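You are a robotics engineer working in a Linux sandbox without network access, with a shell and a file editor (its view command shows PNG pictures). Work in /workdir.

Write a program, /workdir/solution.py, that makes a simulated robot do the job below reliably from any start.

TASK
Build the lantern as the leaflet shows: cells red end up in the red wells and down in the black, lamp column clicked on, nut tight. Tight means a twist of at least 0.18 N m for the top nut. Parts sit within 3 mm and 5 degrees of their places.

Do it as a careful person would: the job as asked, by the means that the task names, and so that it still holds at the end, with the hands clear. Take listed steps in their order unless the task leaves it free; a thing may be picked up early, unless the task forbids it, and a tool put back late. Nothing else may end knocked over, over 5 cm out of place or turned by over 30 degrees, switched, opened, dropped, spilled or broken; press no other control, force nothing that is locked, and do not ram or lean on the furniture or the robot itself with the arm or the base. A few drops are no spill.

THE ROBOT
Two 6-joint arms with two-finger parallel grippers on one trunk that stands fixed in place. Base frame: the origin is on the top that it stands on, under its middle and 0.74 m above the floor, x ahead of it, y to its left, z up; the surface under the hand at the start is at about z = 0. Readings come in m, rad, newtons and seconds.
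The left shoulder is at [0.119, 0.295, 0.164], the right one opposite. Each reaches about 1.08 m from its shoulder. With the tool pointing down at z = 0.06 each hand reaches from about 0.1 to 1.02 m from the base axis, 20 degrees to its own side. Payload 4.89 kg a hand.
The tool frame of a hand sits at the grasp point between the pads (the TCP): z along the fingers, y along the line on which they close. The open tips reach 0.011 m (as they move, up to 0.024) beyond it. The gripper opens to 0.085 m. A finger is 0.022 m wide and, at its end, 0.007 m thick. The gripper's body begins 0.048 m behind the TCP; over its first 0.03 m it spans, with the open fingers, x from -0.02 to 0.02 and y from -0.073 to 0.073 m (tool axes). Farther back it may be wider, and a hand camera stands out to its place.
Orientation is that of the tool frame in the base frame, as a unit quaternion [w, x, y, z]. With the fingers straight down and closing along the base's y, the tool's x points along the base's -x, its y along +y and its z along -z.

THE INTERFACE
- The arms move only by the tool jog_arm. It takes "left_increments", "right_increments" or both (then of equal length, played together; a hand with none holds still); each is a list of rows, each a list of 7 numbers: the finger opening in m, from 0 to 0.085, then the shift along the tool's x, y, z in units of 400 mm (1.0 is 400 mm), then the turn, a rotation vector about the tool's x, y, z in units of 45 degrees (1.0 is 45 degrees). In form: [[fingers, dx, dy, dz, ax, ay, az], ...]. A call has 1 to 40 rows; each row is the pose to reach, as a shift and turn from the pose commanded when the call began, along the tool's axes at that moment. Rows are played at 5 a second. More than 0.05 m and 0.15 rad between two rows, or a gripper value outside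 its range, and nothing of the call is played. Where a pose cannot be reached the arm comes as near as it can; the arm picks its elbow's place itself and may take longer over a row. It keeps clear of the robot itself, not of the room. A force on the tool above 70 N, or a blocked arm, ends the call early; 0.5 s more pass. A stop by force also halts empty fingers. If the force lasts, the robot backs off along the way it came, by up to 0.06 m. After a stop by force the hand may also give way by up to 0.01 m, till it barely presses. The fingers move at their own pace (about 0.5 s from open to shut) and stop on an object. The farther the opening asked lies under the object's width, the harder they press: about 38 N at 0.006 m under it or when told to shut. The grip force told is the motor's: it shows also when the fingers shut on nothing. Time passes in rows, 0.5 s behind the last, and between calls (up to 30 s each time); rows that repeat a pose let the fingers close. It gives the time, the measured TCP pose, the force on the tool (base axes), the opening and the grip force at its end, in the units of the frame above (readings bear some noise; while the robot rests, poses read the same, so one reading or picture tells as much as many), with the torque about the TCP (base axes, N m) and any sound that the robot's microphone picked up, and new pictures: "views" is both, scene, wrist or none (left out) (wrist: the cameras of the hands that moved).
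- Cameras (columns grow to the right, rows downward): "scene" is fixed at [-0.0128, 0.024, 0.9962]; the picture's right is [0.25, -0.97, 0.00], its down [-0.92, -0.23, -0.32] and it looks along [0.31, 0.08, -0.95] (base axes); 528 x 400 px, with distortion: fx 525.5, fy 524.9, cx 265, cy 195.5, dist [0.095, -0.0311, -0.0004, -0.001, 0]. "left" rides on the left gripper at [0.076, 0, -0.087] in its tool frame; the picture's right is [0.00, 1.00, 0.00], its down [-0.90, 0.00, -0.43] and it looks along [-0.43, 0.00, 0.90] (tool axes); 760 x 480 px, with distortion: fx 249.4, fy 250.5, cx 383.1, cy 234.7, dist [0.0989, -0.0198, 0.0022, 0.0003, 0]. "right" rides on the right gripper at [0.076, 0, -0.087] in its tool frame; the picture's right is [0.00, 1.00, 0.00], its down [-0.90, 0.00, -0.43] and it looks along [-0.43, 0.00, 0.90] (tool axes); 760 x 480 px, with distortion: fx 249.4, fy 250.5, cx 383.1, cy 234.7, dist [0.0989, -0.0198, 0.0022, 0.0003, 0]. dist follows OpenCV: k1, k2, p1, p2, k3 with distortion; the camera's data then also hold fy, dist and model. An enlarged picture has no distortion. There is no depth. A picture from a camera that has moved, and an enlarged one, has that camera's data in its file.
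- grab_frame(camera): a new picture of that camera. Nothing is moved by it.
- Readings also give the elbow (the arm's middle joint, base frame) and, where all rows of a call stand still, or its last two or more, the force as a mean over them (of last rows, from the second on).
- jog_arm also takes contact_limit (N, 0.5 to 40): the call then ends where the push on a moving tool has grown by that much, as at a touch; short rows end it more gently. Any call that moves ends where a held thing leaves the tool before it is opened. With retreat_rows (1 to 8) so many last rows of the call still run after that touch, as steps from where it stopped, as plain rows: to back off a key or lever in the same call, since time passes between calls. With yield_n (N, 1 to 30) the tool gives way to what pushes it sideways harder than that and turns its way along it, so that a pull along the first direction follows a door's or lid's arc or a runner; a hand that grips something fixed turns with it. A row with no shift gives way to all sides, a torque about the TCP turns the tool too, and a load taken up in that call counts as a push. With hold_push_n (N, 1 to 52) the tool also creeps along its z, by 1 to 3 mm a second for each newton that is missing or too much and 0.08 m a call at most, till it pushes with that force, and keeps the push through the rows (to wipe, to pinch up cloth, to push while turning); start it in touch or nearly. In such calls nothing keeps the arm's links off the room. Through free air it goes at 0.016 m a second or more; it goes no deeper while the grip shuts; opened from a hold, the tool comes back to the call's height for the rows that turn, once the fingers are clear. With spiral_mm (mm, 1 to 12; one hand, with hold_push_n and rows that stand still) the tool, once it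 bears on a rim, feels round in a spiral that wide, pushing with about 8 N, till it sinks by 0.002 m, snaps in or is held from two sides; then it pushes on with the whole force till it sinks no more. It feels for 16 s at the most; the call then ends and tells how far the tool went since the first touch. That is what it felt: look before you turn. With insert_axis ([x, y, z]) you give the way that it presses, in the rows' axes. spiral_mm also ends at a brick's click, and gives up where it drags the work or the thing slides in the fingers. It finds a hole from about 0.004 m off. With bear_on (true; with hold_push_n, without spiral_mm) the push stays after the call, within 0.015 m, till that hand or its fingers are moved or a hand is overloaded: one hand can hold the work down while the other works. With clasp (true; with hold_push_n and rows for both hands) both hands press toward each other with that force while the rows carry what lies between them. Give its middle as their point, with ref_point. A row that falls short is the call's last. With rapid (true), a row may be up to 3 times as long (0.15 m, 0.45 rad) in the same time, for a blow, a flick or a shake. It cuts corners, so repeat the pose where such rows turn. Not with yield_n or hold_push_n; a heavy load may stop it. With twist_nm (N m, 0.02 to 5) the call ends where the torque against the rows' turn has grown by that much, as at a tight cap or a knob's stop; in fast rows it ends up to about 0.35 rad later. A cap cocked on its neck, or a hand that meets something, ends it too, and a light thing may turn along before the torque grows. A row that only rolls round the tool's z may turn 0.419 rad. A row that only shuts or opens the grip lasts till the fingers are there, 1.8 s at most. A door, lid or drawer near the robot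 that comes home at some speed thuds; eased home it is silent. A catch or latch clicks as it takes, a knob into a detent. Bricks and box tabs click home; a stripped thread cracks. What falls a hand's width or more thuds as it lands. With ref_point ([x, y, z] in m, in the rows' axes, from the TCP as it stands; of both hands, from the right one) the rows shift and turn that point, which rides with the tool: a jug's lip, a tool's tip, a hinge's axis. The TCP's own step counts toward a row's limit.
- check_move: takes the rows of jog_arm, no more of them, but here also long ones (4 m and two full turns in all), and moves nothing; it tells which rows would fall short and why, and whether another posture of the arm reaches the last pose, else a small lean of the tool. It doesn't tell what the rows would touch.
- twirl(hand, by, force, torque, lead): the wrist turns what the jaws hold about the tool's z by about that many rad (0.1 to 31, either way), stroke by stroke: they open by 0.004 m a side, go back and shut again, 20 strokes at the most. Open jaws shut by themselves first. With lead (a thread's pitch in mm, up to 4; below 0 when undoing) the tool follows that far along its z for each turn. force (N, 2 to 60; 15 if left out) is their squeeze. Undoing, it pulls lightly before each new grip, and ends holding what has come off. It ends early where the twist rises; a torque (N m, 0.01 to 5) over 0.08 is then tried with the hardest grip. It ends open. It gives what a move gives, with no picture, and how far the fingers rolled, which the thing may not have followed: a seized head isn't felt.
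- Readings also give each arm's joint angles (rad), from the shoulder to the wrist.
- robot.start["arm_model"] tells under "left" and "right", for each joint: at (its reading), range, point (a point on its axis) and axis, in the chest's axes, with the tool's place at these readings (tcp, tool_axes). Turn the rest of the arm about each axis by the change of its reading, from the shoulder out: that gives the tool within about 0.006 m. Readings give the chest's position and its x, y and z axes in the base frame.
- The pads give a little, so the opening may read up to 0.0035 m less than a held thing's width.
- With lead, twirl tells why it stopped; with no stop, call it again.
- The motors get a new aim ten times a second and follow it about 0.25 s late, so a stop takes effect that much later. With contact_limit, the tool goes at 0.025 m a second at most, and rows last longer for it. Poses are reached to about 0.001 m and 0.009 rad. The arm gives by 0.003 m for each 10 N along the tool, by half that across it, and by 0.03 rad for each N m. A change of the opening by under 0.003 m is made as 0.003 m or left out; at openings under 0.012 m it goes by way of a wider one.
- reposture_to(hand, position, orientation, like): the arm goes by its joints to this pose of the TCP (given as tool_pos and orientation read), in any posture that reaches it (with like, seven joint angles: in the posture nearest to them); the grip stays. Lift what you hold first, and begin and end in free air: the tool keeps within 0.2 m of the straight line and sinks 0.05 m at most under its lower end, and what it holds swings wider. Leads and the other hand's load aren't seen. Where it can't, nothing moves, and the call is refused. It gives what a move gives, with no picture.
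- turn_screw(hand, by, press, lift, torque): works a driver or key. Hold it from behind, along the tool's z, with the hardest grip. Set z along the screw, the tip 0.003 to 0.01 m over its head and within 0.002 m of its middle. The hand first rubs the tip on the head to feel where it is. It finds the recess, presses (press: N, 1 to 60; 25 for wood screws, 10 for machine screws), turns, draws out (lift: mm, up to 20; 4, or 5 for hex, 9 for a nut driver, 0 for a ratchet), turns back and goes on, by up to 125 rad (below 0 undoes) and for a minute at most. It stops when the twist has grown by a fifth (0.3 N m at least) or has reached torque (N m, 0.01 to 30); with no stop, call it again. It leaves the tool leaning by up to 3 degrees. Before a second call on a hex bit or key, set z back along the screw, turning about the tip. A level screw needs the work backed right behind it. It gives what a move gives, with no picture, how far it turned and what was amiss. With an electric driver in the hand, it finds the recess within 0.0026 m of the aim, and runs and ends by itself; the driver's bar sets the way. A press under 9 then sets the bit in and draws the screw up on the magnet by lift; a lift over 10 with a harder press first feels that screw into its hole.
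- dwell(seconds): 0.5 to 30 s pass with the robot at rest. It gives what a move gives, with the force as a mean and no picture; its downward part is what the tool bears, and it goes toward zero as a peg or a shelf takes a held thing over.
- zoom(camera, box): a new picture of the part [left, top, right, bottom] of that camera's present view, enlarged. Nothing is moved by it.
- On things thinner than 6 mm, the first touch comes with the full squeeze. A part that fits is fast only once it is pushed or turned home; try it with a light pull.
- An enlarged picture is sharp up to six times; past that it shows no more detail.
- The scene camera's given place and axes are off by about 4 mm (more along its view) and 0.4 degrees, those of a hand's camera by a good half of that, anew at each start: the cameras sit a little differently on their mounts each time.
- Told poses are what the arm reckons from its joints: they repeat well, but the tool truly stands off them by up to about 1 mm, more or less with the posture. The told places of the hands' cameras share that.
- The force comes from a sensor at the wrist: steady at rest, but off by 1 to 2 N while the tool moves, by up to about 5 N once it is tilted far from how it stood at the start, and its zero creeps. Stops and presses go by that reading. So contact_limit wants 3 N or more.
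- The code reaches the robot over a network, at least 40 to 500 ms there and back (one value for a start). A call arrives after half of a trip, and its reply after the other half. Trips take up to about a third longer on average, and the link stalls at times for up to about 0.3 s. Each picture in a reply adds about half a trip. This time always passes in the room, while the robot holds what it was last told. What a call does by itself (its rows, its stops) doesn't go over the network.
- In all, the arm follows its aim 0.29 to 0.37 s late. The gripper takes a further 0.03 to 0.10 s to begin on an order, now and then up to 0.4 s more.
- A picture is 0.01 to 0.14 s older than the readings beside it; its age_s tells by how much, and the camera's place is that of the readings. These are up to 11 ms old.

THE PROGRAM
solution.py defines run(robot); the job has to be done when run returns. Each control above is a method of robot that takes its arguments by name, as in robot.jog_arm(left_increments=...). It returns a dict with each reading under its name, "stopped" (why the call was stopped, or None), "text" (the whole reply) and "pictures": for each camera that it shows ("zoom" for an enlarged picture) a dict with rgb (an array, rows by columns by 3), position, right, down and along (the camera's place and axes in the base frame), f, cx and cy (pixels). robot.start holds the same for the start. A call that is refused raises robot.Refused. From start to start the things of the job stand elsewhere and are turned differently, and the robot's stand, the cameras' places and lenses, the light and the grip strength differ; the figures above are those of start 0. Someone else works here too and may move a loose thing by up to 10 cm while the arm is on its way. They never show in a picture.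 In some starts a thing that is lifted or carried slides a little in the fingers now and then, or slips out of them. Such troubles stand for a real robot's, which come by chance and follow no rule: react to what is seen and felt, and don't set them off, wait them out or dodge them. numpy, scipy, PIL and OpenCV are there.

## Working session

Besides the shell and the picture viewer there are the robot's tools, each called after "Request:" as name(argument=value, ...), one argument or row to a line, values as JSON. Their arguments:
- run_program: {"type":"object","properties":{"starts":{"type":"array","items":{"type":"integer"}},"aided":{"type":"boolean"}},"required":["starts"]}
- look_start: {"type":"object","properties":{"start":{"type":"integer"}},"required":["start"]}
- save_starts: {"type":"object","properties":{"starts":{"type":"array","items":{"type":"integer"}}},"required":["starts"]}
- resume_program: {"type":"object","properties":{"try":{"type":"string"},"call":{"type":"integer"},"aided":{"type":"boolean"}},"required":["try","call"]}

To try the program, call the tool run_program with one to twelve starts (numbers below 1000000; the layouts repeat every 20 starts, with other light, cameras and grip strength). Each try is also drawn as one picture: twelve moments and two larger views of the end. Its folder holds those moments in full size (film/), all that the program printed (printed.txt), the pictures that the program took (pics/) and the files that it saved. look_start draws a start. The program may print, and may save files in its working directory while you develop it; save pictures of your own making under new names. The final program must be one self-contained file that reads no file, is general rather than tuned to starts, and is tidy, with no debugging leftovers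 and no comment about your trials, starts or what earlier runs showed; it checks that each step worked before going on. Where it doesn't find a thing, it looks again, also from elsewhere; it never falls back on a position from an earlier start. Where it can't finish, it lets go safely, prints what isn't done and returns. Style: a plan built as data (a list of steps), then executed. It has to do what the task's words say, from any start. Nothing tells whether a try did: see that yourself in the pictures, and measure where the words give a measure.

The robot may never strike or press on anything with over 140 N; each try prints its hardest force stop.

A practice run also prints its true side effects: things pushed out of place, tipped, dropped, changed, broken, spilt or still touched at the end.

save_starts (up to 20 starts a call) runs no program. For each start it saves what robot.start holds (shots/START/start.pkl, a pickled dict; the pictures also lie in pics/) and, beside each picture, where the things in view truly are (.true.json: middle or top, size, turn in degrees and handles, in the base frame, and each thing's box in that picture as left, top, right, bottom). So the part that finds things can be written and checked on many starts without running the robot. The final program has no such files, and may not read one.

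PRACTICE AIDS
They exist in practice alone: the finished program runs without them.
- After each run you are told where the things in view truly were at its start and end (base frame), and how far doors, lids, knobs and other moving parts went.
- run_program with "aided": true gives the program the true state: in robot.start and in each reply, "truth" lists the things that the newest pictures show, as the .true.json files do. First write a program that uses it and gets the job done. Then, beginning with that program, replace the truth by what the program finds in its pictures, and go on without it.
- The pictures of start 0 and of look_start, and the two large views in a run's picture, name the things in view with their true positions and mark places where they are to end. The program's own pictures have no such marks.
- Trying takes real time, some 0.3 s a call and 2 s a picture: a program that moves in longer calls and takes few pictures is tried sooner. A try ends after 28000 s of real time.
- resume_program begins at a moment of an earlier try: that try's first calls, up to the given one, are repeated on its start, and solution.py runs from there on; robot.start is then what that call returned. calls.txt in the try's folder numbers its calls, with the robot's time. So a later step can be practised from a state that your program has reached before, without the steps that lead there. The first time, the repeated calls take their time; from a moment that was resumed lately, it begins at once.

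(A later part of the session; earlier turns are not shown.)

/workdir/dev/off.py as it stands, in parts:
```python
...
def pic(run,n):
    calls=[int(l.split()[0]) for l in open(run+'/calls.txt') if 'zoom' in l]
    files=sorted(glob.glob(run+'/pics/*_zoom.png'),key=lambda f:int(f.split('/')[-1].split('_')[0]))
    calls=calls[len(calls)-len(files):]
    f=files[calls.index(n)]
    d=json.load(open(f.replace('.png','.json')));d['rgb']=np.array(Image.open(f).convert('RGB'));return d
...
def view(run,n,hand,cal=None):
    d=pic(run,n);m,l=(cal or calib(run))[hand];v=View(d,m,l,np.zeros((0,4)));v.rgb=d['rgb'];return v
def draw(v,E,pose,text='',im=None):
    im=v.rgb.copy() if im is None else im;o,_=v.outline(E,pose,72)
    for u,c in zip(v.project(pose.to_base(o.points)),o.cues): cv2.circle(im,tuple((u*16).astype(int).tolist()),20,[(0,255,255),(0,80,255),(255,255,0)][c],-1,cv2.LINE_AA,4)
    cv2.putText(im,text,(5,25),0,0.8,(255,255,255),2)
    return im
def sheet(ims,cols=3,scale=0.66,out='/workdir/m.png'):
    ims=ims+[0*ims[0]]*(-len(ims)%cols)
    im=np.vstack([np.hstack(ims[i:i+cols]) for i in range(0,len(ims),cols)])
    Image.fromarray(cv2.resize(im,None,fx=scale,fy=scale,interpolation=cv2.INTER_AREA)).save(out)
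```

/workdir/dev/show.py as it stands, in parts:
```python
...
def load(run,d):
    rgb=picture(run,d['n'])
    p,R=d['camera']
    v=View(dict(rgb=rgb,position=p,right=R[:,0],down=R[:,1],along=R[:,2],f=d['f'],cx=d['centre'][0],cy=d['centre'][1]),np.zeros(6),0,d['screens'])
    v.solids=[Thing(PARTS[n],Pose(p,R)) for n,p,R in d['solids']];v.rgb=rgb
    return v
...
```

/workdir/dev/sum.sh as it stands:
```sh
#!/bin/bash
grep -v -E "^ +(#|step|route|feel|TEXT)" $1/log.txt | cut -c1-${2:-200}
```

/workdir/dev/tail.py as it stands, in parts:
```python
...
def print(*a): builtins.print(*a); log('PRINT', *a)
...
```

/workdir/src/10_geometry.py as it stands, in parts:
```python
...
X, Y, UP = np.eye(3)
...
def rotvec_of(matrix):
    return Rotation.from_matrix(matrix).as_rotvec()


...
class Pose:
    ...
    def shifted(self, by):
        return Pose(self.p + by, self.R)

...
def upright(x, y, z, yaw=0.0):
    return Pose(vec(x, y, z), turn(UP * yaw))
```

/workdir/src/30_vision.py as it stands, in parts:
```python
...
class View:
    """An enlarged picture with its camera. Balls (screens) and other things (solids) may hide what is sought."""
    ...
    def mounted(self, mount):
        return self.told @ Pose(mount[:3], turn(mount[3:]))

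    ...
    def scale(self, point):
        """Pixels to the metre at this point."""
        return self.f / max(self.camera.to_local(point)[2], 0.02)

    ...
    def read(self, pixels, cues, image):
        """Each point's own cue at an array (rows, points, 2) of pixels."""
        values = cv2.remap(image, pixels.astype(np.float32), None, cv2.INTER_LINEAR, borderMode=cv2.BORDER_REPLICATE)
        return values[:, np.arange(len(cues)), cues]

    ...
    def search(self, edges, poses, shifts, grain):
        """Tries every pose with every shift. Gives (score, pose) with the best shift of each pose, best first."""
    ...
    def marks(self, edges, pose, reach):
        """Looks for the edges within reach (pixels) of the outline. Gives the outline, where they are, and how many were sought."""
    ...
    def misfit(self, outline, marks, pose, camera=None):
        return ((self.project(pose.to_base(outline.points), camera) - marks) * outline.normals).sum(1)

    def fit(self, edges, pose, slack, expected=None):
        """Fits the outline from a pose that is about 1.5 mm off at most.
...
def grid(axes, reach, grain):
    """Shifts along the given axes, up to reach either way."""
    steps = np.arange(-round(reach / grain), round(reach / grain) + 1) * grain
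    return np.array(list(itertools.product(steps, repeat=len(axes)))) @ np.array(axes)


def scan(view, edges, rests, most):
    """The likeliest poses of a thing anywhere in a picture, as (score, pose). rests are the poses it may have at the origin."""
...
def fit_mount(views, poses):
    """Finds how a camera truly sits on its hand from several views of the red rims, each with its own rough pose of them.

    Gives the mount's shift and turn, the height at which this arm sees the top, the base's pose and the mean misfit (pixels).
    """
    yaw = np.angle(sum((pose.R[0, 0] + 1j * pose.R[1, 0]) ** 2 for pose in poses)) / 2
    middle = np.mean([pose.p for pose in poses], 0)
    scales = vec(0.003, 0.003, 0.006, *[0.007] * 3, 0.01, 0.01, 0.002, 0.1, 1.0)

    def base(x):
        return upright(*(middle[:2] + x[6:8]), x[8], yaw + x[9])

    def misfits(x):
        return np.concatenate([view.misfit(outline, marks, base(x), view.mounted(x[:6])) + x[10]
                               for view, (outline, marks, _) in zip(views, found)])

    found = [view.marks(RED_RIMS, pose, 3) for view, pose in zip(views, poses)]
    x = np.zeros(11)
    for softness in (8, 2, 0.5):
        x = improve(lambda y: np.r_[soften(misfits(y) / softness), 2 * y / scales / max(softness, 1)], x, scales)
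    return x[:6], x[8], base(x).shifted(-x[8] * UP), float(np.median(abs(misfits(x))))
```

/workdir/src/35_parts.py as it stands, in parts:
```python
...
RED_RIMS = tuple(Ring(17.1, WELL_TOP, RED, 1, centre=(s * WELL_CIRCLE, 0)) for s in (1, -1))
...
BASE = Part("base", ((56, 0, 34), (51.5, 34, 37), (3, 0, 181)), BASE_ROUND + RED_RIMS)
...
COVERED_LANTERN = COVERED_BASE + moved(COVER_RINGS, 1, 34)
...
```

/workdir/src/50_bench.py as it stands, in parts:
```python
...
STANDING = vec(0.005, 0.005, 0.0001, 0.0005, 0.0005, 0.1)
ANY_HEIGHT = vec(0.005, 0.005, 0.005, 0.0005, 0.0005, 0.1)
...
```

```bash
cd /workdir && head -50 runs/021_start1/calls.txt | cut -c1-150; ls runs/021_start1/pics | head -50; ls runs
```

```text
1 1.6 s jog_arm
2 3.0 s jog_arm
3 6.4 s jog_arm
4 9.4 s jog_arm
5 9.8 s zoom
6 11.8 s zoom
7 13.7 s zoom
8 14.3 s zoom
9 14.9 s zoom
10 15.5 s zoom
11 16.1 s zoom
12 16.7 s zoom
13 17.3 s zoom
14 17.9 s zoom
15 41.7 s grab_frame
16 45.5 s jog_arm
17 45.9 s zoom
18 50.6 s jog_arm
19 51.0 s zoom
20 54.8 s jog_arm
21 55.2 s zoom
22 61.4 s jog_arm
23 64.6 s jog_arm
24 65.0 s zoom
25 68.8 s jog_arm
26 69.1 s zoom
27 72.8 s jog_arm
28 73.2 s zoom
29 73.8 s zoom
30 74.3 s zoom
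31 74.9 s zoom
32 75.5 s zoom
33 76.1 s zoom
34 76.7 s zoom
35 77.3 s zoom
36 101.6 s jog_arm
37 102.0 s zoom
38 106.8 s jog_arm
39 107.2 s zoom
40 111.0 s jog_arm
41 111.3 s zoom
42 117.6 s jog_arm
43 120.8 s jog_arm
44 121.1 s zoom
45 125.0 s jog_arm
46 125.3 s zoom
47 129.0 s jog_arm
48 129.4 s zoom
49 130.0 s zoom
50 130.5 s zoom
000_left.json
000_left.png
000_right.json
000_right.png
000_scene.json
000_scene.png
006_zoom.json
006_zoom.png
007_zoom.json
007_zoom.png
009_zoom.json
009_zoom.png
010_zoom.json
010_zoom.png
011_zoom.json
011_zoom.png
012_zoom.json
012_zoom.png
013_zoom.json
013_zoom.png
014_zoom.json
014_zoom.png
015_zoom.json
015_zoom.png
017_zoom.json
017_zoom.png
018_right.json
018_right.png
021_zoom.json
021_zoom.png
024_zoom.json
024_zoom.png
026_zoom.json
026_zoom.png
030_zoom.json
030_zoom.png
033_zoom.json
033_zoom.png
035_zoom.json
035_zoom.png
036_zoom.json
036_zoom.png
038_zoom.json
038_zoom.png
039_zoom.json
039_zoom.png
040_zoom.json
040_zoom.png
041_zoom.json
041_zoom.png
002_start12
003_start15
004_start15
005_start15
006_start15
007_start0
007_start14
007_start18
007_start2
007_start4
007_start9
008_start0
008_start14
008_start18
008_start2
008_start9
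009_start0
010_start0
011_start15
012_start0
013_start0
014_start0
015_start0
016_start0
017_start0
018_start0
019_start0
020_start0
021_start1
021_start2
021_start3
021_start4
```

```bash
cd /workdir && sed -n '/STATE 227/,/STATE 312/p' runs/021_start2/log.txt | tail -75 | cut -c1-220
```

```text
  check_base right 0.012 pic#268 share 0.91 [261.78  -3.68   0.  ] tilt[0. 0.] yaw 64.8 cpu0.4
  check_load right pic#269 share 0.83 off[ 1.74 -1.15 -0.72] rot[0.27 1.97 0.14] cpu0.4
      #270 t466 jog_arm r x1  p[296.9 -21.4 258.3] F[-0.6  0.6 -1.2] T[-8. -2.  6.] gap25.5/43.7  {'head pan, tilt': [-0.017, 1.141]}
         step[ 3.85  0.91 -0.26] err[ 0.35 -0.01 -0.04] aerr[-0.19  0.15  0.03]
      #271 t468 jog_arm r x6  p[297.1 -21.6 139.3] F[-0.1  0.7 -1. ] T[-10.   1.  10.] gap25.5/43.8  {'head pan, tilt': [-0.017, 1.141]}
         step[  -0.35    0.01 -118.96] err[ 0.55 -0.21 -0.04] aerr[-0.19  0.15  0.03]
  check_base right pic#272 share 0.81 [260.63  -3.19   0.  ] tilt[0. 0.] yaw 64.8 cpu0.3
  check_load right pic#273 share 0.79 off[ 2.39 -0.74 -0.43] rot[0.54 1.88 0.13] cpu0.3
      #274 t470 jog_arm r x1  p[295.2 -20.7 139.4] F[-0.2  0.3 -1. ] T[-7. -1.  7.] gap25.5/44.5  {'head pan, tilt': [-0.017, 1.141]}
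         step[-1.01  0.74  0.02] err[-0.89  0.16  0.08] aerr[ 0.07 -0.25  0.01]
      #275 t471 jog_arm r x2  p[296.1 -20.4 103. ] F[-0.2  0.1 -1.2] T[-4.  0.  7.] gap25.5/44.0  {'head pan, tilt': [-0.017, 1.141]}
         step[  0.89  -0.16 -36.35] err[ 0.01  0.46 -0.05] aerr[ 0.07 -0.25  0.01]
  check_load right pic#276 share 0.77 off[ 1.6  -0.94 -0.61] rot[0.57 1.9  0.13] cpu0.4
      #277 t472 jog_arm r x1  p[295.9 -20.5  98.1] F[-0.4  0.6 -1.1] T[-8. -4.  9.] gap25.5/43.5  {'head pan, tilt': [-0.017, 1.141]}
         step[-0.8  -0.32 -4.76] err[ 0.6   0.22 -0.14] aerr[0.06 0.34 0.04]
      #278 t473 jog_arm r x1  p[294.8 -20.6  98.6] F[-0.4  0.5 -1.2] T[-5. -1.  9.] gap25.5/43.9  {'head pan, tilt': [-0.017, 1.141]}
         step[-0.6  -0.22  0.14] err[-0.5   0.12  0.36] aerr[ 0.04 -0.25  0.01]
      #279 t474 jog_arm r x1  p[295.1 -21.7  98.1] F[-0.2  0.8 -1.2] T[-12.   1.  12.] gap25.5/43.8  {'head pan, tilt': [-0.017, 1.141]}
         step[ 0.5  -0.12 -0.36] err[-0.2  -0.98 -0.14] aerr[0.03 0.23 0.04]
      #280 t475 jog_arm r x1  p[295.8 -20.5  97.9] F[-0.4  0.7 -1.3] T[-10.  -2.   9.] gap25.5/44.0  {'head pan, tilt': [-0.017, 1.141]}
         step[0.2  0.98 0.14] err[ 0.5   0.22 -0.34] aerr[ 0.04 -0.25  0.01]
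      #281 t476 jog_arm r x1  p[295.2 -20.3  98.6] F[-0.5  0.6 -1.4] T[-9.  1.  8.] gap25.5/44.4  {'head pan, tilt': [-0.017, 1.141]}
         step[-0.5  -0.22  0.34] err[-0.1   0.42  0.36] aerr[0.03 0.23 0.04]
      #282 t478 jog_arm r x9 {'contact_limit': 4.0} p[295.1 -20.2  90.4] F[ 1.   0.5 -4.4] T[-9. -3.  3.] gap25.5/43.9 stopped in row 4 (right hand): touch {'head pan, tilt': [-0.017, 1.141]}
         step[  0.     0.   -33.39] err[-0.1   0.1  25.19] aerr[-0.05 -0.1  -0.12]
    feel right False [286.62 -15.07  31.17] tilt[0.13 0.02] cpu0.0
      #283 t478 jog_arm r x1  p[295.5 -20.2  90.1] F[-0.8 -0.7  7.4] T[-12.  17.  10.] gap25.5/43.7  {'head pan, tilt': [-0.017, 1.141]}
         step[ 0.18 -0.01 -5.  ] err[0.22 0.01 4.7 ] aerr[0.1  0.32 0.13]
      #284 t479 jog_arm r x1  p[296.  -20.3  88.1] F[-1.2  1.4 12.6] T[-6. 20. 12.] gap25.5/44.1  {'head pan, tilt': [-0.017, 1.141]}
         step[-0.04 -0.16 -3.5 ] err[0.54 0.06 1.5 ] aerr[ 0.14 -0.03  0.08]
      #285 t480 jog_arm r x1  p[296.2 -20.2  87.6] F[-1.4 -0.8 17.1] T[-16.  29.  17.] gap25.5/43.7  {'head pan, tilt': [-0.017, 1.141]}
         step[-0.08  0.1  -2.2 ] err[0.28 0.   1.7 ] aerr[ 0.    0.14 -0.13]
      #286 t481 jog_arm r x1  p[296.4 -20.4  87.1] F[-1.7  0.9 16.8] T[-4. 30. 15.] gap25.5/43.8  {'head pan, tilt': [-0.017, 1.141]}
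         step[-0.11 -0.17 -1.08] err[ 0.31 -0.03  0.58] aerr[ 0.24 -0.05  0.06]
      #287 t482 jog_arm r x1  p[296.7 -20.4  85.6] F[-1.9 -1.3 17.9] T[-15.  27.  15.] gap25.5/44.4  {'head pan, tilt': [-0.017, 1.141]}
         step[-0.14  0.04 -1.15] err[ 0.44 -0.04 -0.35] aerr[-0.24  0.05 -0.06]
      #288 t483 jog_arm r x1  p[296.2 -20.9  85.8] F[ 0.3  2.5 -3.8] T[ 2. 10. -1.] gap25.5/43.9  {'head pan, tilt': [-0.017, 1.141]}
         step[1.79 0.   8.13] err[-2.29 -0.5  -7.93] aerr[ 0.12 -0.25 -0.28]
  sink right 0.033 20 85.9 [287.56 -15.37  26.63] tilt[ 0.31 -0.34] cpu0.0
let_go right
      #289 t485 jog_arm r x2  p[296.5 -20.8  87.1] F[ 0.2  0.7 -0.7] T[-10.  11.  12.] gap33.6/0.1  {'head pan, tilt': [-0.017, 1.141]}
      #290 t486 jog_arm r x2  p[296.1 -20.9 110.7] F[-0.4  0.8 -1.1] T[-10.   5.   8.] gap33.6/0.0  {'head pan, tilt': [-0.017, 1.141]}
         step[ 0.    0.   23.87] err[-0.4  -0.1  -0.27] aerr[0. 0. 0.]
      #291 t487 jog_arm r x2  p[296.2 -20.9 111. ] F[-0.4  0.9 -1. ] T[-12.   4.   8.] gap0.0/32.0  {'head pan, tilt': [-0.017, 1.141]}
      #292 t488 jog_arm r x1  p[289.1 -16.3 107.3] F[ 0.3  0.4 -0.6] T[-5. 10. 10.] gap0.0/31.9  {'head pan, tilt': [-0.017, 1.141]}
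         step[-7.55  4.91 -3.03] err[ 0.45 -0.31 -0.67] aerr[ 0.03 -0.01  0.11]
      #293 t489 jog_arm r x7 {'contact_limit': 4.0} p[289.2 -15.8 102.2] F[0.1 0.7 0.1] T[-8. -2.  9.] gap0.0/35.1 stopped in row 4 (right hand): touch {'head pan, tilt': [-0.017, 1.141]}
         step[  0.     0.   -26.63] err[ 0.1   0.5  21.53] aerr[-0.03  0.01 -0.11]
    feel right False None cpu0.0
      #294 t490 jog_arm r x1  p[289.6 -15.7 101.9] F[-2.1 -0.6 13.5] T[-10.   6.   7.] gap0.0/34.8  {'head pan, tilt': [-0.017, 1.141]}
         step[-0.02  0.04 -5.  ] err[0.42 0.06 4.7 ] aerr[0. 0. 0.]
      #295 t491 jog_arm r x1  p[290.3 -15.5 100. ] F[-0.1  0.1 19.6] T[-14.   3.   9.] gap0.0/35.2  {'head pan, tilt': [-0.017, 1.141]}
         step[-0.29 -0.12 -5.  ] err[0.99 0.32 3.1 ] aerr[ 0.22 -0.16  0.05]
      #296 t492 jog_arm r x1  p[290.2 -15.6  93.9] F[-0.2  0.1 19.2] T[-13.   5.   9.] gap0.0/34.6  {'head pan, tilt': [-0.017, 1.141]}
         step[-0.05 -0.04 -5.  ] err[-0.05 -0.06 -1.1 ] aerr[-0.08  0.13  0.03]
      #297 t493 jog_arm r x1  p[290.5 -15.4  89.8] F[-1.   0.4 20.3] T[-14.   6.  11.] gap0.0/34.8  {'head pan, tilt': [-0.017, 1.141]}
         step[-0.06 -0.04 -5.  ] err[0.36 0.24 0.9 ] aerr[0. 0. 0.]
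      #298 t494 jog_arm r x1  p[290.3 -15.2  88.7] F[-3.5 -2.2 31.7] T[-17.  19.   7.] gap0.0/35.0  {'head pan, tilt': [-0.017, 1.141]}
         step[-0.16  0.   -5.  ] err[-0.04  0.2   3.9 ] aerr[ 0.    0.14 -0.13]
      #299 t495 jog_arm r x1  p[290.4 -15.2  88.6] F[-5.8 -1.8 43.4] T[-16.  24.  10.] gap0.0/35.3  {'head pan, tilt': [-0.017, 1.141]}
         step[-0.46 -0.31 -3.88] err[0.56 0.31 3.78] aerr[0.16 0.08 0.09]
      #300 t496 jog_arm r x1  p[290.4 -15.2  88.6] F[-4.  -1.8 45.9] T[-16.  18.  12.] gap0.0/34.9  {'head pan, tilt': [-0.017, 1.141]}
         step[-0.73 -0.26 -0.95] err[0.73 0.26 0.95] aerr[ 0.06 -0.24 -0.04]
      #301 t497 jog_arm r x1  p[290.4 -15.   89.1] F[-0.8  0.8  1.2] T[-3.  2.  7.] gap0.0/32.1  {'head pan, tilt': [-0.017, 1.141]}
         step[ 2.96  1.33 16.23] err[ -2.96  -1.13 -15.73] aerr[-0.33  0.05  0.1 ]
  sink right 0.027 45 88.9 None cpu0.0
press_home right cell foot 12.3 cpu0.0
      #302 t499 jog_arm r x8  p[290.  -15.8 230.2] F[-0.4  0.6 -1.1] T[-8.  6.  8.] gap0.0/31.9  {'head pan, tilt': [-0.017, 1.141]}
         step[  0.     0.   141.61] err[-0.4  -0.8  -0.51] aerr[-0.05 -0.1  -0.11]
   TRUTH n base[261.  -4.][  0. 181.]t0y-160.0 | n cell[235.   8.][12. 62.]t180y-56.0 | n cell[249. -30.][12. 62.]t0y154.0 | n cell[288. -16.][11. 64.]t175y123.0 | n cell[273.  22.][12. 62.]t0y-20.0
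  route right 1 legs cpu0.0
      #304 t505 jog_arm r x22  p[ 279.3 -197.9  624.5] F[-0.6  0.1 -0.3] T[-3. -8. -1.] gap0.0/32.2  {'head pan, tilt': [-0.017, 1.141]}
         step[ -10.32 -181.46  394.86] err[-0.38 -0.64 -0.56] aerr[ 0.46 -0.11  0.11]
survey base [261.  -2.   0.] | cover [ 186. -190.    6.] | hood [ 310. -228.    6.] | globe [ 184. -313.    6.] | nut [280. 138.   6.] | reflector [189. 118.   6.] | lamp column [279. 233.   6.] cpu18.6
STATE 312 cover over the cells
```

```bash
cd /workdir && cat > dev/c1.py <<'EOF'
import sys
sys.path.insert(0,'/workdir/dev')
from off import *
run=sys.argv[1]; ns=[int(a) for a in sys.argv[4:]]; bx,by=float(sys.argv[2]),float(sys.argv[3])
views=[];poses=[];ims=[]
turns = np.radians(np.arange(0, 180, 5))
for n in ns:
    d=pic(run,n);v=View(d,np.zeros(6),0,np.zeros((0,4)));v.rgb=d['rgb']
    _, pose = v.search(BASE.edges, [upright(bx,by,0, yaw) for yaw in turns], grid([X, Y], 0.016, 0.002), 0.002)[0]
    s=v.fit(RED_RIMS, v.fit(BASE.edges, pose, ANY_HEIGHT).pose, ANY_HEIGHT)
    print(n,s.share,s.pose.p*1000,np.degrees(rotvec_of(s.pose.R)),v.scale(s.pose.p))
    views.append(v);poses.append(s.pose);ims.append(draw(v,RED_RIMS,s.pose,str(n)))
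m,l,p,mis=fit_mount(views,poses);print(m[:3]*1000,np.degrees(m[3:]),l*1000,p.p*1000,mis)
for v,q in zip(views,poses):
    o,mk,_=v.marks(RED_RIMS,q,3);e=v.misfit(o,mk,p.shifted(l*UP),v.mounted(m));e0=v.misfit(o,mk,q);print(len(e),np.mean(e).round(2),np.std(e).round(2),np.mean(e0).round(2),np.std(e0).round(2))
sheet(ims)
EOF
python3 dev/c1.py runs/021_start1 0.311 -0.074 17 19 21 24 26; grep -n zoom runs/021_start3/calls.txt | sed -n 11,22p
```

```text
17 1.0 [311.49 -72.93   2.39] [ 0.   -0.   99.71] 3035.4640352323227
19 0.9375 [308.87 -70.8    2.86] [ 0.   -0.   99.69] 2859.056204669605
21 1.0 [309.58 -70.66   2.47] [-0.   -0.   99.68] 2950.486905137826
24 0.9166666666666666 [311.37 -72.03   2.64] [-0.  -0.  99.7] 2820.7320116183223
26 1.0 [311.05 -72.69   2.73] [ 0.    0.   99.69] 3223.4640138002933
[ -4.94  -2.04 -15.27] [ 0.25 -0.59 -0.03] -0.007192851938665496 [306.01 -71.51   0.  ] 111.94029945719582
144 -112.08 137.3 -0.03 0.15
135 -100.01 121.86 -0.07 0.23
144 -109.83 135.75 -0.04 0.15
135 -103.28 129.76 -0.06 0.39
144 -111.81 139.56 -0.04 0.17
17:17 43.1 s zoom
19:19 47.4 s zoom
21:21 51.0 s zoom
24:24 60.4 s zoom
26:26 64.4 s zoom
30:30 71.5 s zoom
32:32 76.5 s zoom
34:34 80.2 s zoom
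37:37 89.6 s zoom
39:39 93.5 s zoom
41:41 97.0 s zoom
42:42 97.3 s zoom
```

```bash
cd /workdir && python3 - <<'EOF'
import re
s=open('src/30_vision.py').read()
s=s.replace("""    found = [view.marks(RED_RIMS, pose, 3) for view, pose in zip(views, poses)]
""","""    found = [view.marks(RED_RIMS, upright(*pose.p, yaw), 3) for view, pose in zip(views, poses)]
""")
open('src/30_vision.py','w').write(s)
EOF
python3 dev/c1.py runs/021_start1 0.311 -0.074 17 19 21 24 26 | tail -6 | head -1;  python3 dev/c1.py runs/021_start3 0.317 0.024 30 32 34 37 39 | head -6; python3 dev/c1.py runs/021_start3 0.317 0.024 17 19 21 24 26 | head -6; dev/sum.sh runs/021_start4 330 | grep -v STATE | head -120
```

```text
[1.97 0.14 2.76] [ 0.31 -0.11 -0.1 ] -0.3540742039549524 [310.19 -71.65   0.  ] 0.16540627693852414
30 1.0 [313.06  24.65   1.65] [  0.   -0.  118.2] 3053.7050301009617
32 0.8680555555555556 [311.45  19.76   0.39] [  0.     0.   118.38] 2842.624070607324
34 0.9375 [315.27  18.6    0.99] [ -0.     0.   118.24] 2961.7957483785385
37 0.9097222222222222 [316.84  24.34   0.7 ] [  0.    -0.   118.28] 2845.277930431365
39 1.0 [313.    24.74   0.44] [  0.    -0.   118.19] 3229.3384525666324
[-2.28  1.86  1.84] [ 0.12 -0.07 -0.12] -0.06296441601434684 [314.43  21.88   0.  ] 0.1363884788118892
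17 1.0 [315.93  22.15  -4.09] [  0.    -0.   118.35] 2981.941320169682
19 0.8888888888888888 [315.72  17.69  -1.89] [ -0.   -0.  118.5] 2767.4246477692463
21 1.0 [312.88  19.7   -3.32] [ -0.     0.   118.34] 2908.4867960878346
24 0.9097222222222222 [314.32  24.77  -3.12] [ -0.     0.   118.46] 2785.4550534569603
26 1.0 [317.43  22.38  -4.02] [  0.    -0.   118.37] 3178.5725177200175
[ 0.1  -0.81 -4.93] [-0.05 -0.13 -0.21] 0.4223456536549964 [314.84  21.36   0.  ] 0.22493408923558045
route right 1 legs cpu0.0
route left 1 legs cpu0.0
find_leaflet [ 480. -124.    0.] tilt[0. 0.] cpu3.1
survey base [216. -61.   0.] | cover [ 239. -240.    6.] | hood [ 363. -278.    6.] | globe [ 237. -362.    6.] | cell [209. 180.   6.] | cell [273. 125.   6.] | cell [270. 180.   6.] | cell [209. 120.   6.] | nut [332.  85.   6.] | reflector [240.  64.   6.] | lamp column [330. 180.   6.] cpu24.4
   TRUTH n base[217. -54.][  0. 181.]t0y-17.0
calibrate left [ 0.62 -0.71  4.68] level -0.29 [216.82 -53.71   0.  ] tilt[0. 0.] cpu1.3
route left 1 legs cpu0.0
   TRUTH n base[217. -54.][  0. 181.]t0y-17.0
calibrate right [-1.63 -0.46 -5.58] level 0.24 [216.58 -54.12   0.  ] tilt[0. 0.] cpu1.2
route right 1 legs cpu0.0
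   TRUTH n base[217. -54.][  0. 181.]t0y-17.0
fetch cell 0
  pick right cell -176.694
    check_place right cell 0.015 pic#44 share 0.97 [210.18 125.09   6.41] tilt[0. 0.] cpu0.1
    check_place right cell 0.004 pic#47 share 0.84 [209.99 125.13   6.82] tilt[0.   0.01] cpu0.1
set_in right 0 -176.694
  check_base right 0.012 pic#51 share 0.87 [216.7  -54.05   0.  ] tilt[0. 0.] yaw 27.4 cpu0.4
  check_load right pic#52 share 0.80 off[-0.08 -0.6   0.57] rot[0.36 0.12 0.32] cpu0.4
  check_base right pic#55 share 0.78 [216.37 -53.63   0.  ] tilt[0. 0.] yaw 27.5 cpu0.3
  check_load right pic#56 share 0.79 off[-0.09 -0.6   0.83] rot[0.35 0.17 0.32] cpu0.4
  check_load right pic#59 share 0.72 off[-0.22 -0.62  0.55] rot[0.36 0.22 0.32] cpu0.4
  sink right 0.033 20 69.6 [242.65 -39.66  11.01] tilt[ 0.1  -0.22] cpu0.1
let_go right
  sink right 0.011 45 87.9 None cpu0.0
press_home right cell foot 11.2 cpu0.0
   TRUTH n base[217. -54.][  0. 181.]t0y-17.0 | n cell[243. -40.][12. 62.]t1y-163.0
fetch cell 180
  pick left cell 19.522
    check_place left cell 0.015 pic#96 share 0.97 [270.05 125.12   5.72] tilt[-0.  0.] cpu0.1
    check_place left cell 0.004 pic#99 share 0.93 [270.32 125.24   6.07] tilt[-0.  0.] cpu0.1
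set_in left 180 19.522
  check_base left 0.012 pic#103 share 0.96 [216.93 -53.66   0.  ] tilt[0. 0.] yaw 27.6 cpu0.4
  check_load left pic#104 share 0.84 off[0.87 0.41 0.39] rot[ 0.16  0.03 -0.01] cpu0.4
  check_base left pic#107 share 0.91 [216.73 -53.75   0.  ] tilt[0. 0.] yaw 27.6 cpu0.3
  check_load left pic#108 share 0.74 off[ 0.63 -0.2  -0.06] rot[ 0.2   0.   -0.01] cpu0.4
  check_load left pic#111 share 0.74 off[0.94 0.37 0.37] rot[ 0.43  0.07 -0.01] cpu0.5
  sink left 0.033 20 70.1 [190.32 -66.64  11.37] tilt[ 0.34 -0.19] cpu0.0
let_go left
  sink left 0.011 45 88.0 None cpu0.0
press_home left cell foot 11.3 cpu0.0
   TRUTH n base[215. -54.][  0. 181.]t0y-18.0 | n cell[241. -40.][12. 62.]t1y-163.0 | n cell[190. -67.][12. 62.]t0y154.0
survey base [216. -54.  -0.] | cover [ 236. -242.    6.] | hood [ 360. -280.    6.] | globe [ 233. -365.    6.] | cell [210. 185.   6.] | cell [270. 185.   6.] | nut [331.  86.   6.] | reflector [240.  70.   6.] | lamp column [330. 185.   6.] cpu21.2
fetch cell 90
  pick left cell -90.0
    check_place left cell 0.015 pic#153 share 0.95 [269.98 184.53   5.95] tilt[0. 0.] cpu0.1
    check_place left cell 0.004 pic#156 share 0.92 [269.8  184.45   6.02] tilt[0. 0.] cpu0.1
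  turn_over left right
    meeting left right [225.63 199.71 183.44][-0.73 -0.6  -0.31] [180.32 148.3  189.13][ 0.4   0.83 -0.4 ] cpu1.1
    check_load left pic#166 share 0.63 off[0.08 0.05 0.06] rot[-0.04  0.02  0.28] cpu0.4
set_in right 90 -62.401
  check_base right 0.012 pic#175 share 0.92 [215.29 -53.96   0.  ] tilt[0. 0.] yaw 27.2 cpu0.4
  check_load right pic#176 share 0.86 off[ 1.15 -0.45  0.31] rot[0.25 1.71 0.02] cpu0.3
  check_base right pic#179 share 0.91 [215.16 -54.35   0.  ] tilt[0. 0.] yaw 27.2 cpu0.3
  check_load right pic#180 share 0.83 off[ 1.27 -0.6   0.2 ] rot[0.35 1.82 0.01] cpu0.4
  check_load right pic#183 share 0.79 off[ 1.09 -0.58  0.52] rot[0.39 1.82 0.01] cpu0.4
  sink right 0.033 20 86.5 [201.76 -27.61  28.08] tilt[-0.13 -0.33] cpu0.0
let_go right
  sink right 0.028 45 88.2 None cpu0.0
press_home right cell foot 11.5 cpu0.0
   TRUTH n base[215. -54.][  0. 181.]t0y-18.0 | n cell[241. -41.][12. 62.]t1y-163.0 | n cell[202. -27.][12. 64.]t176y-3.0 | n cell[190. -67.][12. 62.]t0y154.0
fetch cell 270
  pick left cell -90.0
    check_place left cell 0.015 pic#210 share 0.93 [209.71 184.57   5.83] tilt[0. 0.] cpu0.1
    check_place left cell 0.004 pic#213 share 0.79 [209.69 184.55   6.24] tilt[ 0. -0.] cpu0.1
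  turn_over left right
    meeting left right [225.68 198.79 183.61][-0.74 -0.6  -0.3 ] [180.32 148.01 189.13][ 0.4   0.83 -0.4 ] cpu1.0
    check_load left pic#221 share 0.65 off[0.04 0.17 0.32] rot[-0.27 -0.75 -0.09] cpu0.4
set_in right 270 117.227
  check_base right 0.012 pic#230 share 0.92 [215.35 -54.55   0.  ] tilt[0. 0.] yaw 27.2 cpu0.4
  check_load right pic#231 share 0.83 off[ 1.41 -0.61  0.04] rot[ 0.23  1.92 -0.24] cpu0.4
  check_base right pic#234 share 0.88 [215.69 -54.03   0.  ] tilt[0. 0.] yaw 27.2 cpu0.3
  check_load right pic#235 share 0.82 off[ 1.67 -0.89 -0.34] rot[ 0.3   2.09 -0.25] cpu0.3
  check_load right pic#238 share 0.77 off[ 1.44 -0.64  0.15] rot[ 0.3   2.08 -0.25] cpu0.3
  sink right 0.033 20 69.3 [228.99 -79.54  10.45] tilt[-0.08  0.27] cpu0.1
let_go right
  sink right 0.01 45 87.8 None cpu0.0
press_home right cell foot 11.1 cpu0.0
   TRUTH n base[215. -54.][  0. 181.]t0y-18.0 | n cell[229. -80.][12. 62.]t179y162.0 | n cell[241. -41.][12. 62.]t1y-163.0 | n cell[202. -28.][12. 64.]t176y-3.0 | n cell[190. -68.][12. 62.]t0y154.0
survey base [216. -55.  -0.] | cover [ 236. -242.    6.] | hood [ 360. -280.    6.] | globe [ 233. -365.    6.] | nut [330.  86.   6.] | reflector [240.  71.   6.] | lamp column [330. 185.   6.] cpu18.5
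fetch cover
  pick left cover
    check_place left cover 0.015 pic#282 share 0.87 [ 237.34 -241.97    6.09] tilt[ 0. -0.] cpu0.1
    check_place left cover 0.004 pic#285 share 0.70 [ 237.28 -242.05    6.41] tilt[ 0. -0.] cpu0.2
set_in left
  check_base left 0.012 pic#289 share 0.84 [215.36 -54.22   0.  ] tilt[0. 0.] yaw 27.2 cpu0.3
  check_load left pic#290 share 0.74 off[0.49 0.34 0.08] rot[-0.17 -0.2  -0.3 ] cpu0.4
  check_load left pic#293 share 0.73 off[ 0.41  0.14 -0.06] rot[-0.2  -0.23 -0.3 ] cpu0.4
  sink left 0.125 20 94.9 [216.18 -53.8   33.03] tilt[-0.06  0.16] cpu0.0
let_go left
  sink left 0.011 25 112.3 None cpu0.0
press_home left cover foot 33.9 cpu0.0
   TRUTH n base[215. -54.][  0. 181.]t0y-18.0 | n cell[229. -80.][12. 62.]t179y162.0 | n cell[241. -41.][12. 62.]t1y-163.0 | n cell[202. -28.][12. 64.]t176y-3.0 | n cell[190. -68.][12. 62.]t0y154.0 |  cover[216. -54.][34. 86.]t0y-164.0
survey base [216. -54.  -0.] | hood [ 360. -280.    6.] | globe [ 233. -365.    6.] | nut [331.  86.   6.] | reflector [240.  69.   6.] | lamp column [330. 185.   6.] cpu15.6
fetch lamp column
  pick right lamp column
    check_place right lamp column 0.015 pic#325 share 0.91 [329.59 184.15   6.95] tilt[ 0. -0.] cpu0.1
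    check_place right lamp column 0.004 pic#328 share 0.91 [329.47 184.13   7.15] tilt[ 0.   -0.01] cpu0.2
set_in right
  check_base right 0.012 pic#332 share 0.76 [215.31 -53.81   0.  ] tilt[0. 0.] yaw 27.2 cpu0.1
  check_load right pic#333 share 0.83 off[-0.48 -0.3   0.04] rot[ 0.13  0.4  -0.35] cpu0.3
  check_load right pic#336 share 0.81 off[-0.57 -0.82  0.17] rot[ 0.05  0.24 -0.35] cpu0.3
  sink right 0.104 20 133.6 [214.8  -53.75  88.47] tilt[-0.25  0.24] cpu0.1
let_go right
  sink right 0.014 50 151.6 None cpu0.0
press_home right lamp column foot 84.9 cpu0.0
   TRUTH n base[216. -54.][  0. 181.]t0y-18.0 | n cell[229. -79.][12. 62.]t179y162.0 | n cell[242. -40.][12. 62.]t1y-163.0 | n cell[202. -27.][12. 64.]t176y-3.0 | n cell[190. -67.][12. 62.]t0y154.0 |  cover[216. -53.][34. 86.]t0y-164.0 | column[216. -53.][ 86. 126.]t0y165.0
fetch reflector
  pick right reflector
    check_place right reflector 0.015 pic#365 share 0.99 [240.4   69.53   6.62] tilt[0. 0.] cpu0.1
    check_place right reflector 0.004 pic#368 share 0.94 [240.68  69.48   6.91] tilt[0. 0.] cpu0.1
set_in right
  check_base right 0.012 pic#372 share 0.72 [216.11 -53.31   0.  ] tilt[0. 0.] yaw 27.3 cpu0.1
  check_load right pic#373 share 0.78 off[ 0.39 -0.53  0.19] rot[-0.13 -0.21 -0.18] cpu0.3
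  check_load right pic#376 share 0.78 off[ 0.33 -0.23  0.51] rot[-0.13 -0.28 -0.18] cpu0.2
  sink right 0.064 8 158.1 [215.94 -53.6  127.09] tilt[0.13 0.07] cpu0.0
let_go right
  sink right 0.013 8 165.5 None cpu0.0
press_home right reflector foot 125.5 cpu0.0
   TRUTH n base[216. -54.][  0. 181.]t0y-18.0 | n cell[229. -79.][12. 62.]t179y162.0 | n cell[242. -40.][12. 62.]t1y-163.0 | n cell[202. -27.][12. 64.]t177y-3.0 | n cell[190. -67.][12. 62.]t0y154.0 |  cover[216. -53.][34. 86.]t0y-164.0 | r cone[216. -54.][126. 142.]t0y-180.0 | column[216. -53.][ 86. 126.]t0y165.0
survey base [216. -54.  -0.] | hood [ 360. -280.    6.] | globe [ 233. -365.    6.] | nut [331.  86.   6.] cpu10.6
```

```bash
cd /workdir && dev/sum.sh runs/021_start2 160 | tail -22; dev/sum.sh runs/021_start4 160 | tail -22; tail -12 runs/021_start2/calls.txt
```

```text
STATE 464 hood on the globe
fetch hood
  !! fetch no hood is in sight and in reach
PRINT hood on the globe: no hood is in sight and in reach
start_over
    !! survey the base is not in sight
  !! start_over the base is not in sight
PRINT hood on the globe: the base is not in sight
start_over
    !! survey the base is not in sight
  !! start_over the base is not in sight
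PRINT hood on the globe: the base is not in sight
start_over
    !! survey the base is not in sight
  !! start_over the base is not in sight
PRINT hood on the globe: the base is not in sight
start_over
    !! survey the base is not in sight
  !! start_over the base is not in sight
PRINT hood on the globe: the base is not in sight
   TRUTH n base[261.  -4.][  0. 181.]t0y-160.0 | n cell[235.   8.][12. 62.]t180y-56.0 | n cell[249. -30.][12. 62.]t0y154.0 | n cell[288. -16.][11. 64.]t175y123.
PRINT Not done: hood on the globe; nut run down the thread; nut tight; hands clear
STATE 442 hood on the globe
fetch hood
  !! fetch no hood is in sight and in reach
PRINT hood on the globe: no hood is in sight and in reach
start_over
    !! survey the base is not in sight
  !! start_over the base is not in sight
PRINT hood on the globe: the base is not in sight
start_over
    !! survey the base is not in sight
  !! start_over the base is not in sight
PRINT hood on the globe: the base is not in sight
start_over
    !! survey the base is not in sight
  !! start_over the base is not in sight
PRINT hood on the globe: the base is not in sight
start_over
    !! survey the base is not in sight
  !! start_over the base is not in sight
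PRINT hood on the globe: the base is not in sight
   TRUTH n base[216. -54.][  0. 181.]t0y-18.0 | n cell[229. -79.][12. 62.]t179y162.0 | n cell[242. -40.][12. 62.]t1y-163.0 | n cell[202. -27.][12. 64.]t177y-3.0
PRINT Not done: hood on the globe; nut run down the thread; nut tight; hands clear
486 741.6 s zoom
487 741.8 s zoom
488 741.9 s zoom
489 744.5 s zoom
490 744.6 s zoom
491 744.8 s zoom
492 744.9 s zoom
493 745.0 s zoom
494 745.2 s zoom
495 745.3 s zoom
496 745.5 s zoom
497 748.0 s grab_frame
```

```bash
cd /workdir && cat > dev/c2.py <<'EOF'
import sys
sys.path.insert(0,'/workdir/dev')
from off import *
run=sys.argv[1]; n0=int(sys.argv[2]); bx,by=float(sys.argv[3]),float(sys.argv[4])
ims=[]
E=COVERED_LANTERN
for i in range(8):
    v=view(run,n0+i,'left' if i<4 else 'right')
    r=scan(v,E,[upright(0,0,0)],2)
    print(i,[(round(s,2),(p.p*1000).round(),round(v.fit(E,p,STANDING).share,2)) for s,p in r], v.search(E,[upright(bx,by,0)],grid([X,Y],0.004,0.001),0.0015)[:1])
    ims.append(v.rgb)
sheet(ims,3,0.6)
EOF
python3 dev/c2.py runs/021_start2 489 0.261 -0.004 | cut -c1-150
```

```text
0 [(0.4, array([260.,  -6.,   0.]), np.float64(0.6)), (0.22, array([266., -30.,   0.]), np.float64(0.32))] [(0.3945222671376142, Pose(p=array([ 0.26, 
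       [0., 1., 0.],
       [0., 0., 1.]])))]
1 [(0.32, array([260.,  -6.,   0.]), np.float64(0.54)), (0.25, array([266., -30.,   0.]), np.float64(0.34))] [(0.3708434880424139, Pose(p=array([ 0.26
       [0., 1., 0.],
       [0., 0., 1.]])))]
2 [(0.17, array([346., 144.,   0.]), np.float64(0.16)), (0.15, array([352.,  68.,   0.]), np.float64(0.11))] []
3 [(0.21, array([442., 140.,   0.]), np.float64(0.11)), (0.17, array([450., 160.,   0.]), np.float64(0.1))] []
4 [(0.45, array([261.,  -2.,   0.]), np.float64(0.66)), (0.16, array([292.,   6.,   0.]), np.float64(0.12))] [(0.45352938987094377, Pose(p=array([ 0.2
       [0., 1., 0.],
       [0., 0., 1.]])))]
5 [(0.39, array([261.,  -2.,   0.]), np.float64(0.56)), (0.21, array([ 473., -117.,    0.]), np.float64(0.11))] [(0.40301538600723585, Pose(p=array([ 
       [0., 1., 0.],
       [0., 0., 1.]])))]
6 [(0.12, array([ 311., -244.,    0.]), np.float64(0.07)), (0.11, array([317., -93.,   0.]), np.float64(0.09))] []
7 [(0.19, array([ 473., -117.,    0.]), np.float64(0.14)), (0.18, array([ 470., -170.,    0.]), np.float64(0.14))] []
```

View /workdir/m.png

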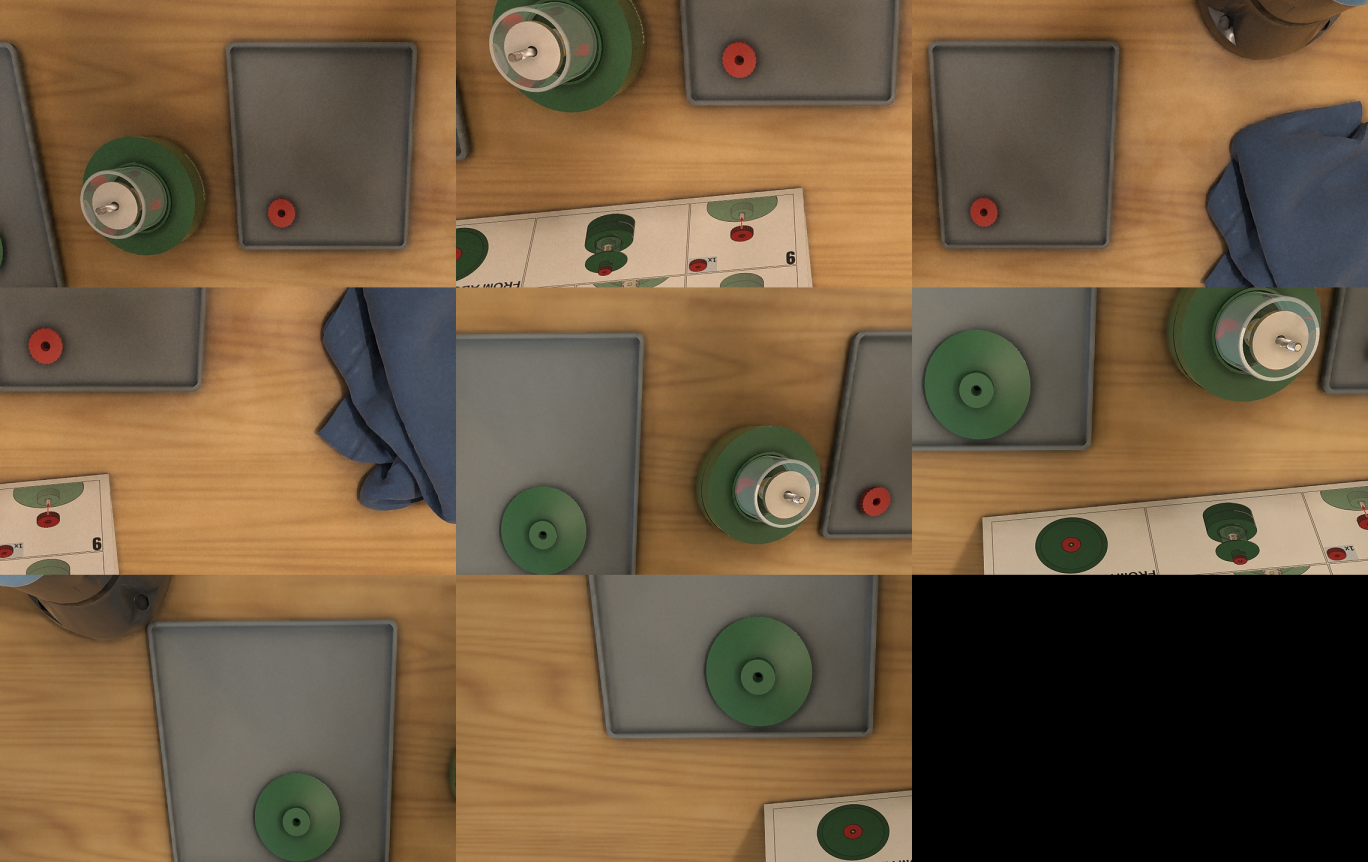

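```bash
cd /workdir && sed -n '/STATE 227/,/survey/p' runs/021_start2/log.txt | cut -c1-330 | sed "s/{'head pan, tilt': \[-0.017, 1.141\]}//" | head -50; grep -n "check_base" runs/017_start0/log.txt | tail -4 | cut -c1-150
```

```text
STATE 227 cell into the second black well, red end down
fetch cell 270
  pick left cell -90.0
      #228 t372 jog_arm l x2  p[235.6   8.6 230.4] F[-0.5  0.1  0. ] T[-3. -5. -1.] gap36.0/0.1  
    route left 1 legs cpu0.0
      #229 t377 jog_arm l x23  p[220.2 226.4 110.8] F[-0.4  0.8 -0.6] T[-11.  -7.   2.] gap36.0/0.0  
         step[ -14.13  217.96 -120.61] err[-1.27 -0.16  1.01] aerr[0.02 0.15 0.09]
    check_place left cell 0.015 pic#230 share 0.94 [219.07 235.25   6.37] tilt[-0. -0.] cpu0.1
      #231 t379 jog_arm l x2  p[221.7 228.   90.3] F[ 0.2  0.2 -0.3] T[-5. -1.  5.] gap36.0/0.1  
         step[  0.83   1.53 -20.64] err[0.67 0.07 0.14] aerr[0.02 0.15 0.09]
      #232 t381 jog_arm l x7 {'contact_limit': 4.0} p[221.  228.3  64.5] F[0.1 0.7 0.2] T[-13.  -2.   4.] gap36.0/0.1  
         step[ -0.67  -0.07 -25.14] err[-0.03  0.37 -0.66] aerr[ 0.15 -0.09  0.13]
    feel left True None cpu0.0
    check_place left cell 0.004 pic#233 share 0.77 [218.85 235.6    6.53] tilt[-0. -0.] cpu0.1
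      #234 t383 jog_arm l x2  p[221.  228.2  64.6] F[-0.1  0.9  0. ] T[-15.  -5.   3.] gap25.5/43.8  
      #235 t384 jog_arm l x3  p[220.8 228.1  84.3] F[-0.5  1.1 -1.3] T[-16.  -7.  -2.] gap25.5/44.2  
         step[ 0.  0. 20.] err[-0.2 -0.1 -0.3] aerr[0. 0. 0.]
  turn_over left right
    meeting left right [222.42 158.12 156.31][-0.59 -0.77 -0.24] [178.63 107.6  168.28][ 0.5   0.66 -0.56] cpu0.8
    route left 1 legs cpu0.0
      #236 t387 jog_arm l x29  p[221.2 209.5 102.7] F[-0.5  0.8  0.7] T[-13. -15.   6.] gap18.0/0.0 stopped in row 8 (left hand): the held thing left the tool 
    !! turn_over the cell slipped out of the left hand
  !! fetch the cell slipped out of the left hand
PRINT cell into the second black well, red end down: the cell slipped out of the left hand
start_over
      #237 t389 jog_arm l x2  p[221.2 209.5 102.7] F[-0.7  0.9  0.6] T[-15. -18.   7.] gap25.2/0.1  
      #238 t392 jog_arm l x12 {'contact_limit': 10} p[244.  198.9 140.3] F[-0.9  0.3  0.8] T[ -7. -22.   3.] gap25.2/0.0  
         step[ 22.43 -10.68  37.52] err[0.37 0.08 0.08] aerr[0. 0. 0.]
  feel left 10 True None cpu0.0
    route left 1 legs cpu0.0
      #239 t395 jog_arm l x13  p[278.7 197.7 625.2] F[-0.3  0.6 -0.4] T[-11.  -8.   0.] gap25.2/0.1  
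         step[ 35.68  -1.84 484.59] err[-0.98  0.64  0.31] aerr[-0.11 -0.11  0.  ]
  survey base [259.  -7.  -0.] | cover [ 186. -190.    6.] | hood [ 310. -228.    6.] | globe [ 184. -313.    6.] | cell [208. 215.   6.] | nut [280. 138.   6.] | reflector [188. 117.   6.] | lamp column [279. 233.   6.] cpu21.7
690:  check_base right pic#343 share 0.84 [260.59  73.01   0.  ] tilt[0. 0.] yaw 40.2 cpu0.1
770:  check_base left pic#381 share 0.68 [260.23  71.61   0.  ] tilt[0. 0.] yaw 40.2 cpu0.1
839:  check_base left pic#414 share 0.61 [260.19  70.19   0.  ] tilt[0. 0.] yaw 40.2 cpu0.1
924:  check_base right pic#454 share 0.52 [260.02  71.59   0.  ] tilt[0. 0.] yaw 40.2 cpu0.1
```

```bash
cd /workdir && python3 - <<'EOF'
import pickle,numpy as np
L=pickle.load(open('dev/layouts.pkl','rb'))
for n in range(20):
    T=L[n]
    print(n,' | '.join(f"{t['name'][-12:]}{(np.array(t['centre'][:2])*1000).round().astype(int).tolist()}" for t in T if not any(k in t['name'] for k in ('cell','hood','globe','nut','reflector','column')) or 'tray' in t['name']))
print([ (t['name'],t.get('size')) for t in L[0]])
EOF
```

```text
0 lantern base[258, 71] | tern leaflet[579, 132] | cell tray[270, 280] | globe tray[295, -150]
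1 lantern base[310, -72] | tern leaflet[567, -165] | cell tray[271, 125] | globe tray[295, -300]
2 lantern base[263, -5] | tern leaflet[514, -10] | cell tray[220, 180] | globe tray[245, -250]
3 lantern base[315, 22] | tern leaflet[631, 78] | cell tray[318, 224] | globe tray[345, -200]
4 lantern base[217, -54] | tern leaflet[579, -126] | cell tray[270, 130] | globe tray[295, -300]
5 lantern base[231, 49] | tern leaflet[618, 104] | cell tray[320, 280] | globe tray[343, -158]
6 lantern base[252, 87] | tern leaflet[581, 90] | cell tray[270, 280] | globe tray[295, -150]
7 lantern base[349, 33] | tern leaflet[621, 135] | cell tray[320, 230] | globe tray[345, -200]
8 lantern base[329, 26] | tern leaflet[619, -58] | cell tray[320, 230] | globe tray[340, -209]
9 lantern base[185, -69] | tern leaflet[575, -38] | cell tray[270, 130] | globe tray[295, -300]
10 lantern base[239, 23] | tern leaflet[620, 47] | cell tray[320, 230] | globe tray[345, -200]
11 lantern base[311, -9] | tern leaflet[582, -71] | cell tray[270, 180] | globe tray[295, -250]
12 lantern base[278, 79] | tern leaflet[567, -4] | cell tray[269, 274] | globe tray[290, -160]
13 lantern base[347, -18] | tern leaflet[594, 78] | cell tray[320, 180] | globe tray[341, -243]
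14 lantern base[317, 127] | tern leaflet[621, 89] | cell tray[320, 330] | globe tray[337, -98]
15 lantern base[344, -32] | tern leaflet[596, -2] | cell tray[320, 180] | globe tray[345, -250]
16 lantern base[238, 46] | tern leaflet[611, -37] | cell tray[320, 230] | globe tray[349, -209]
17 lantern base[233, 31] | tern leaflet[638, 55] | cell tray[320, 231] | globe tray[345, -200]
18 lantern base[292, -28] | tern leaflet[556, -112] | cell tray[270, 180] | globe tray[295, -250]
19 lantern base[321, 42] | tern leaflet[614, -6] | cell tray[320, 230] | globe tray[338, -201]
[('lantern base', [0.112, 0.112, 0.181]), ('lantern leaflet', [0.42, 0.193, 0.265]), ('lantern cell', [0.026, 0.026, 0.05]), ('lantern cell', [0.026, 0.026, 0.05]), ('lantern cell', [0.026, 0.026, 0.05]), ('lantern cell', [0.026, 0.026, 0.05]), ('reflector cone', [0.04, 0.04, 0.016]), ('lamp column', [0.022, 0.021, 0.04]), ('top nut', [0.03, 0.03, 0.015]), ('cell tray', [0.19, 0.2, 0.014]), ('cell cover', [0.112, 0.112, 0.052]), ('lantern globe', [0.058, 0.057, 0.075]), ('lantern hood', [0.096, 0.094, 0.031]), ('globe tray', [0.25, 0.25, 0.014])]
```

```bash
cd /workdir && python3 dev/show.py runs/021_start2 268 272 322 363
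```

```text
(no output)
```

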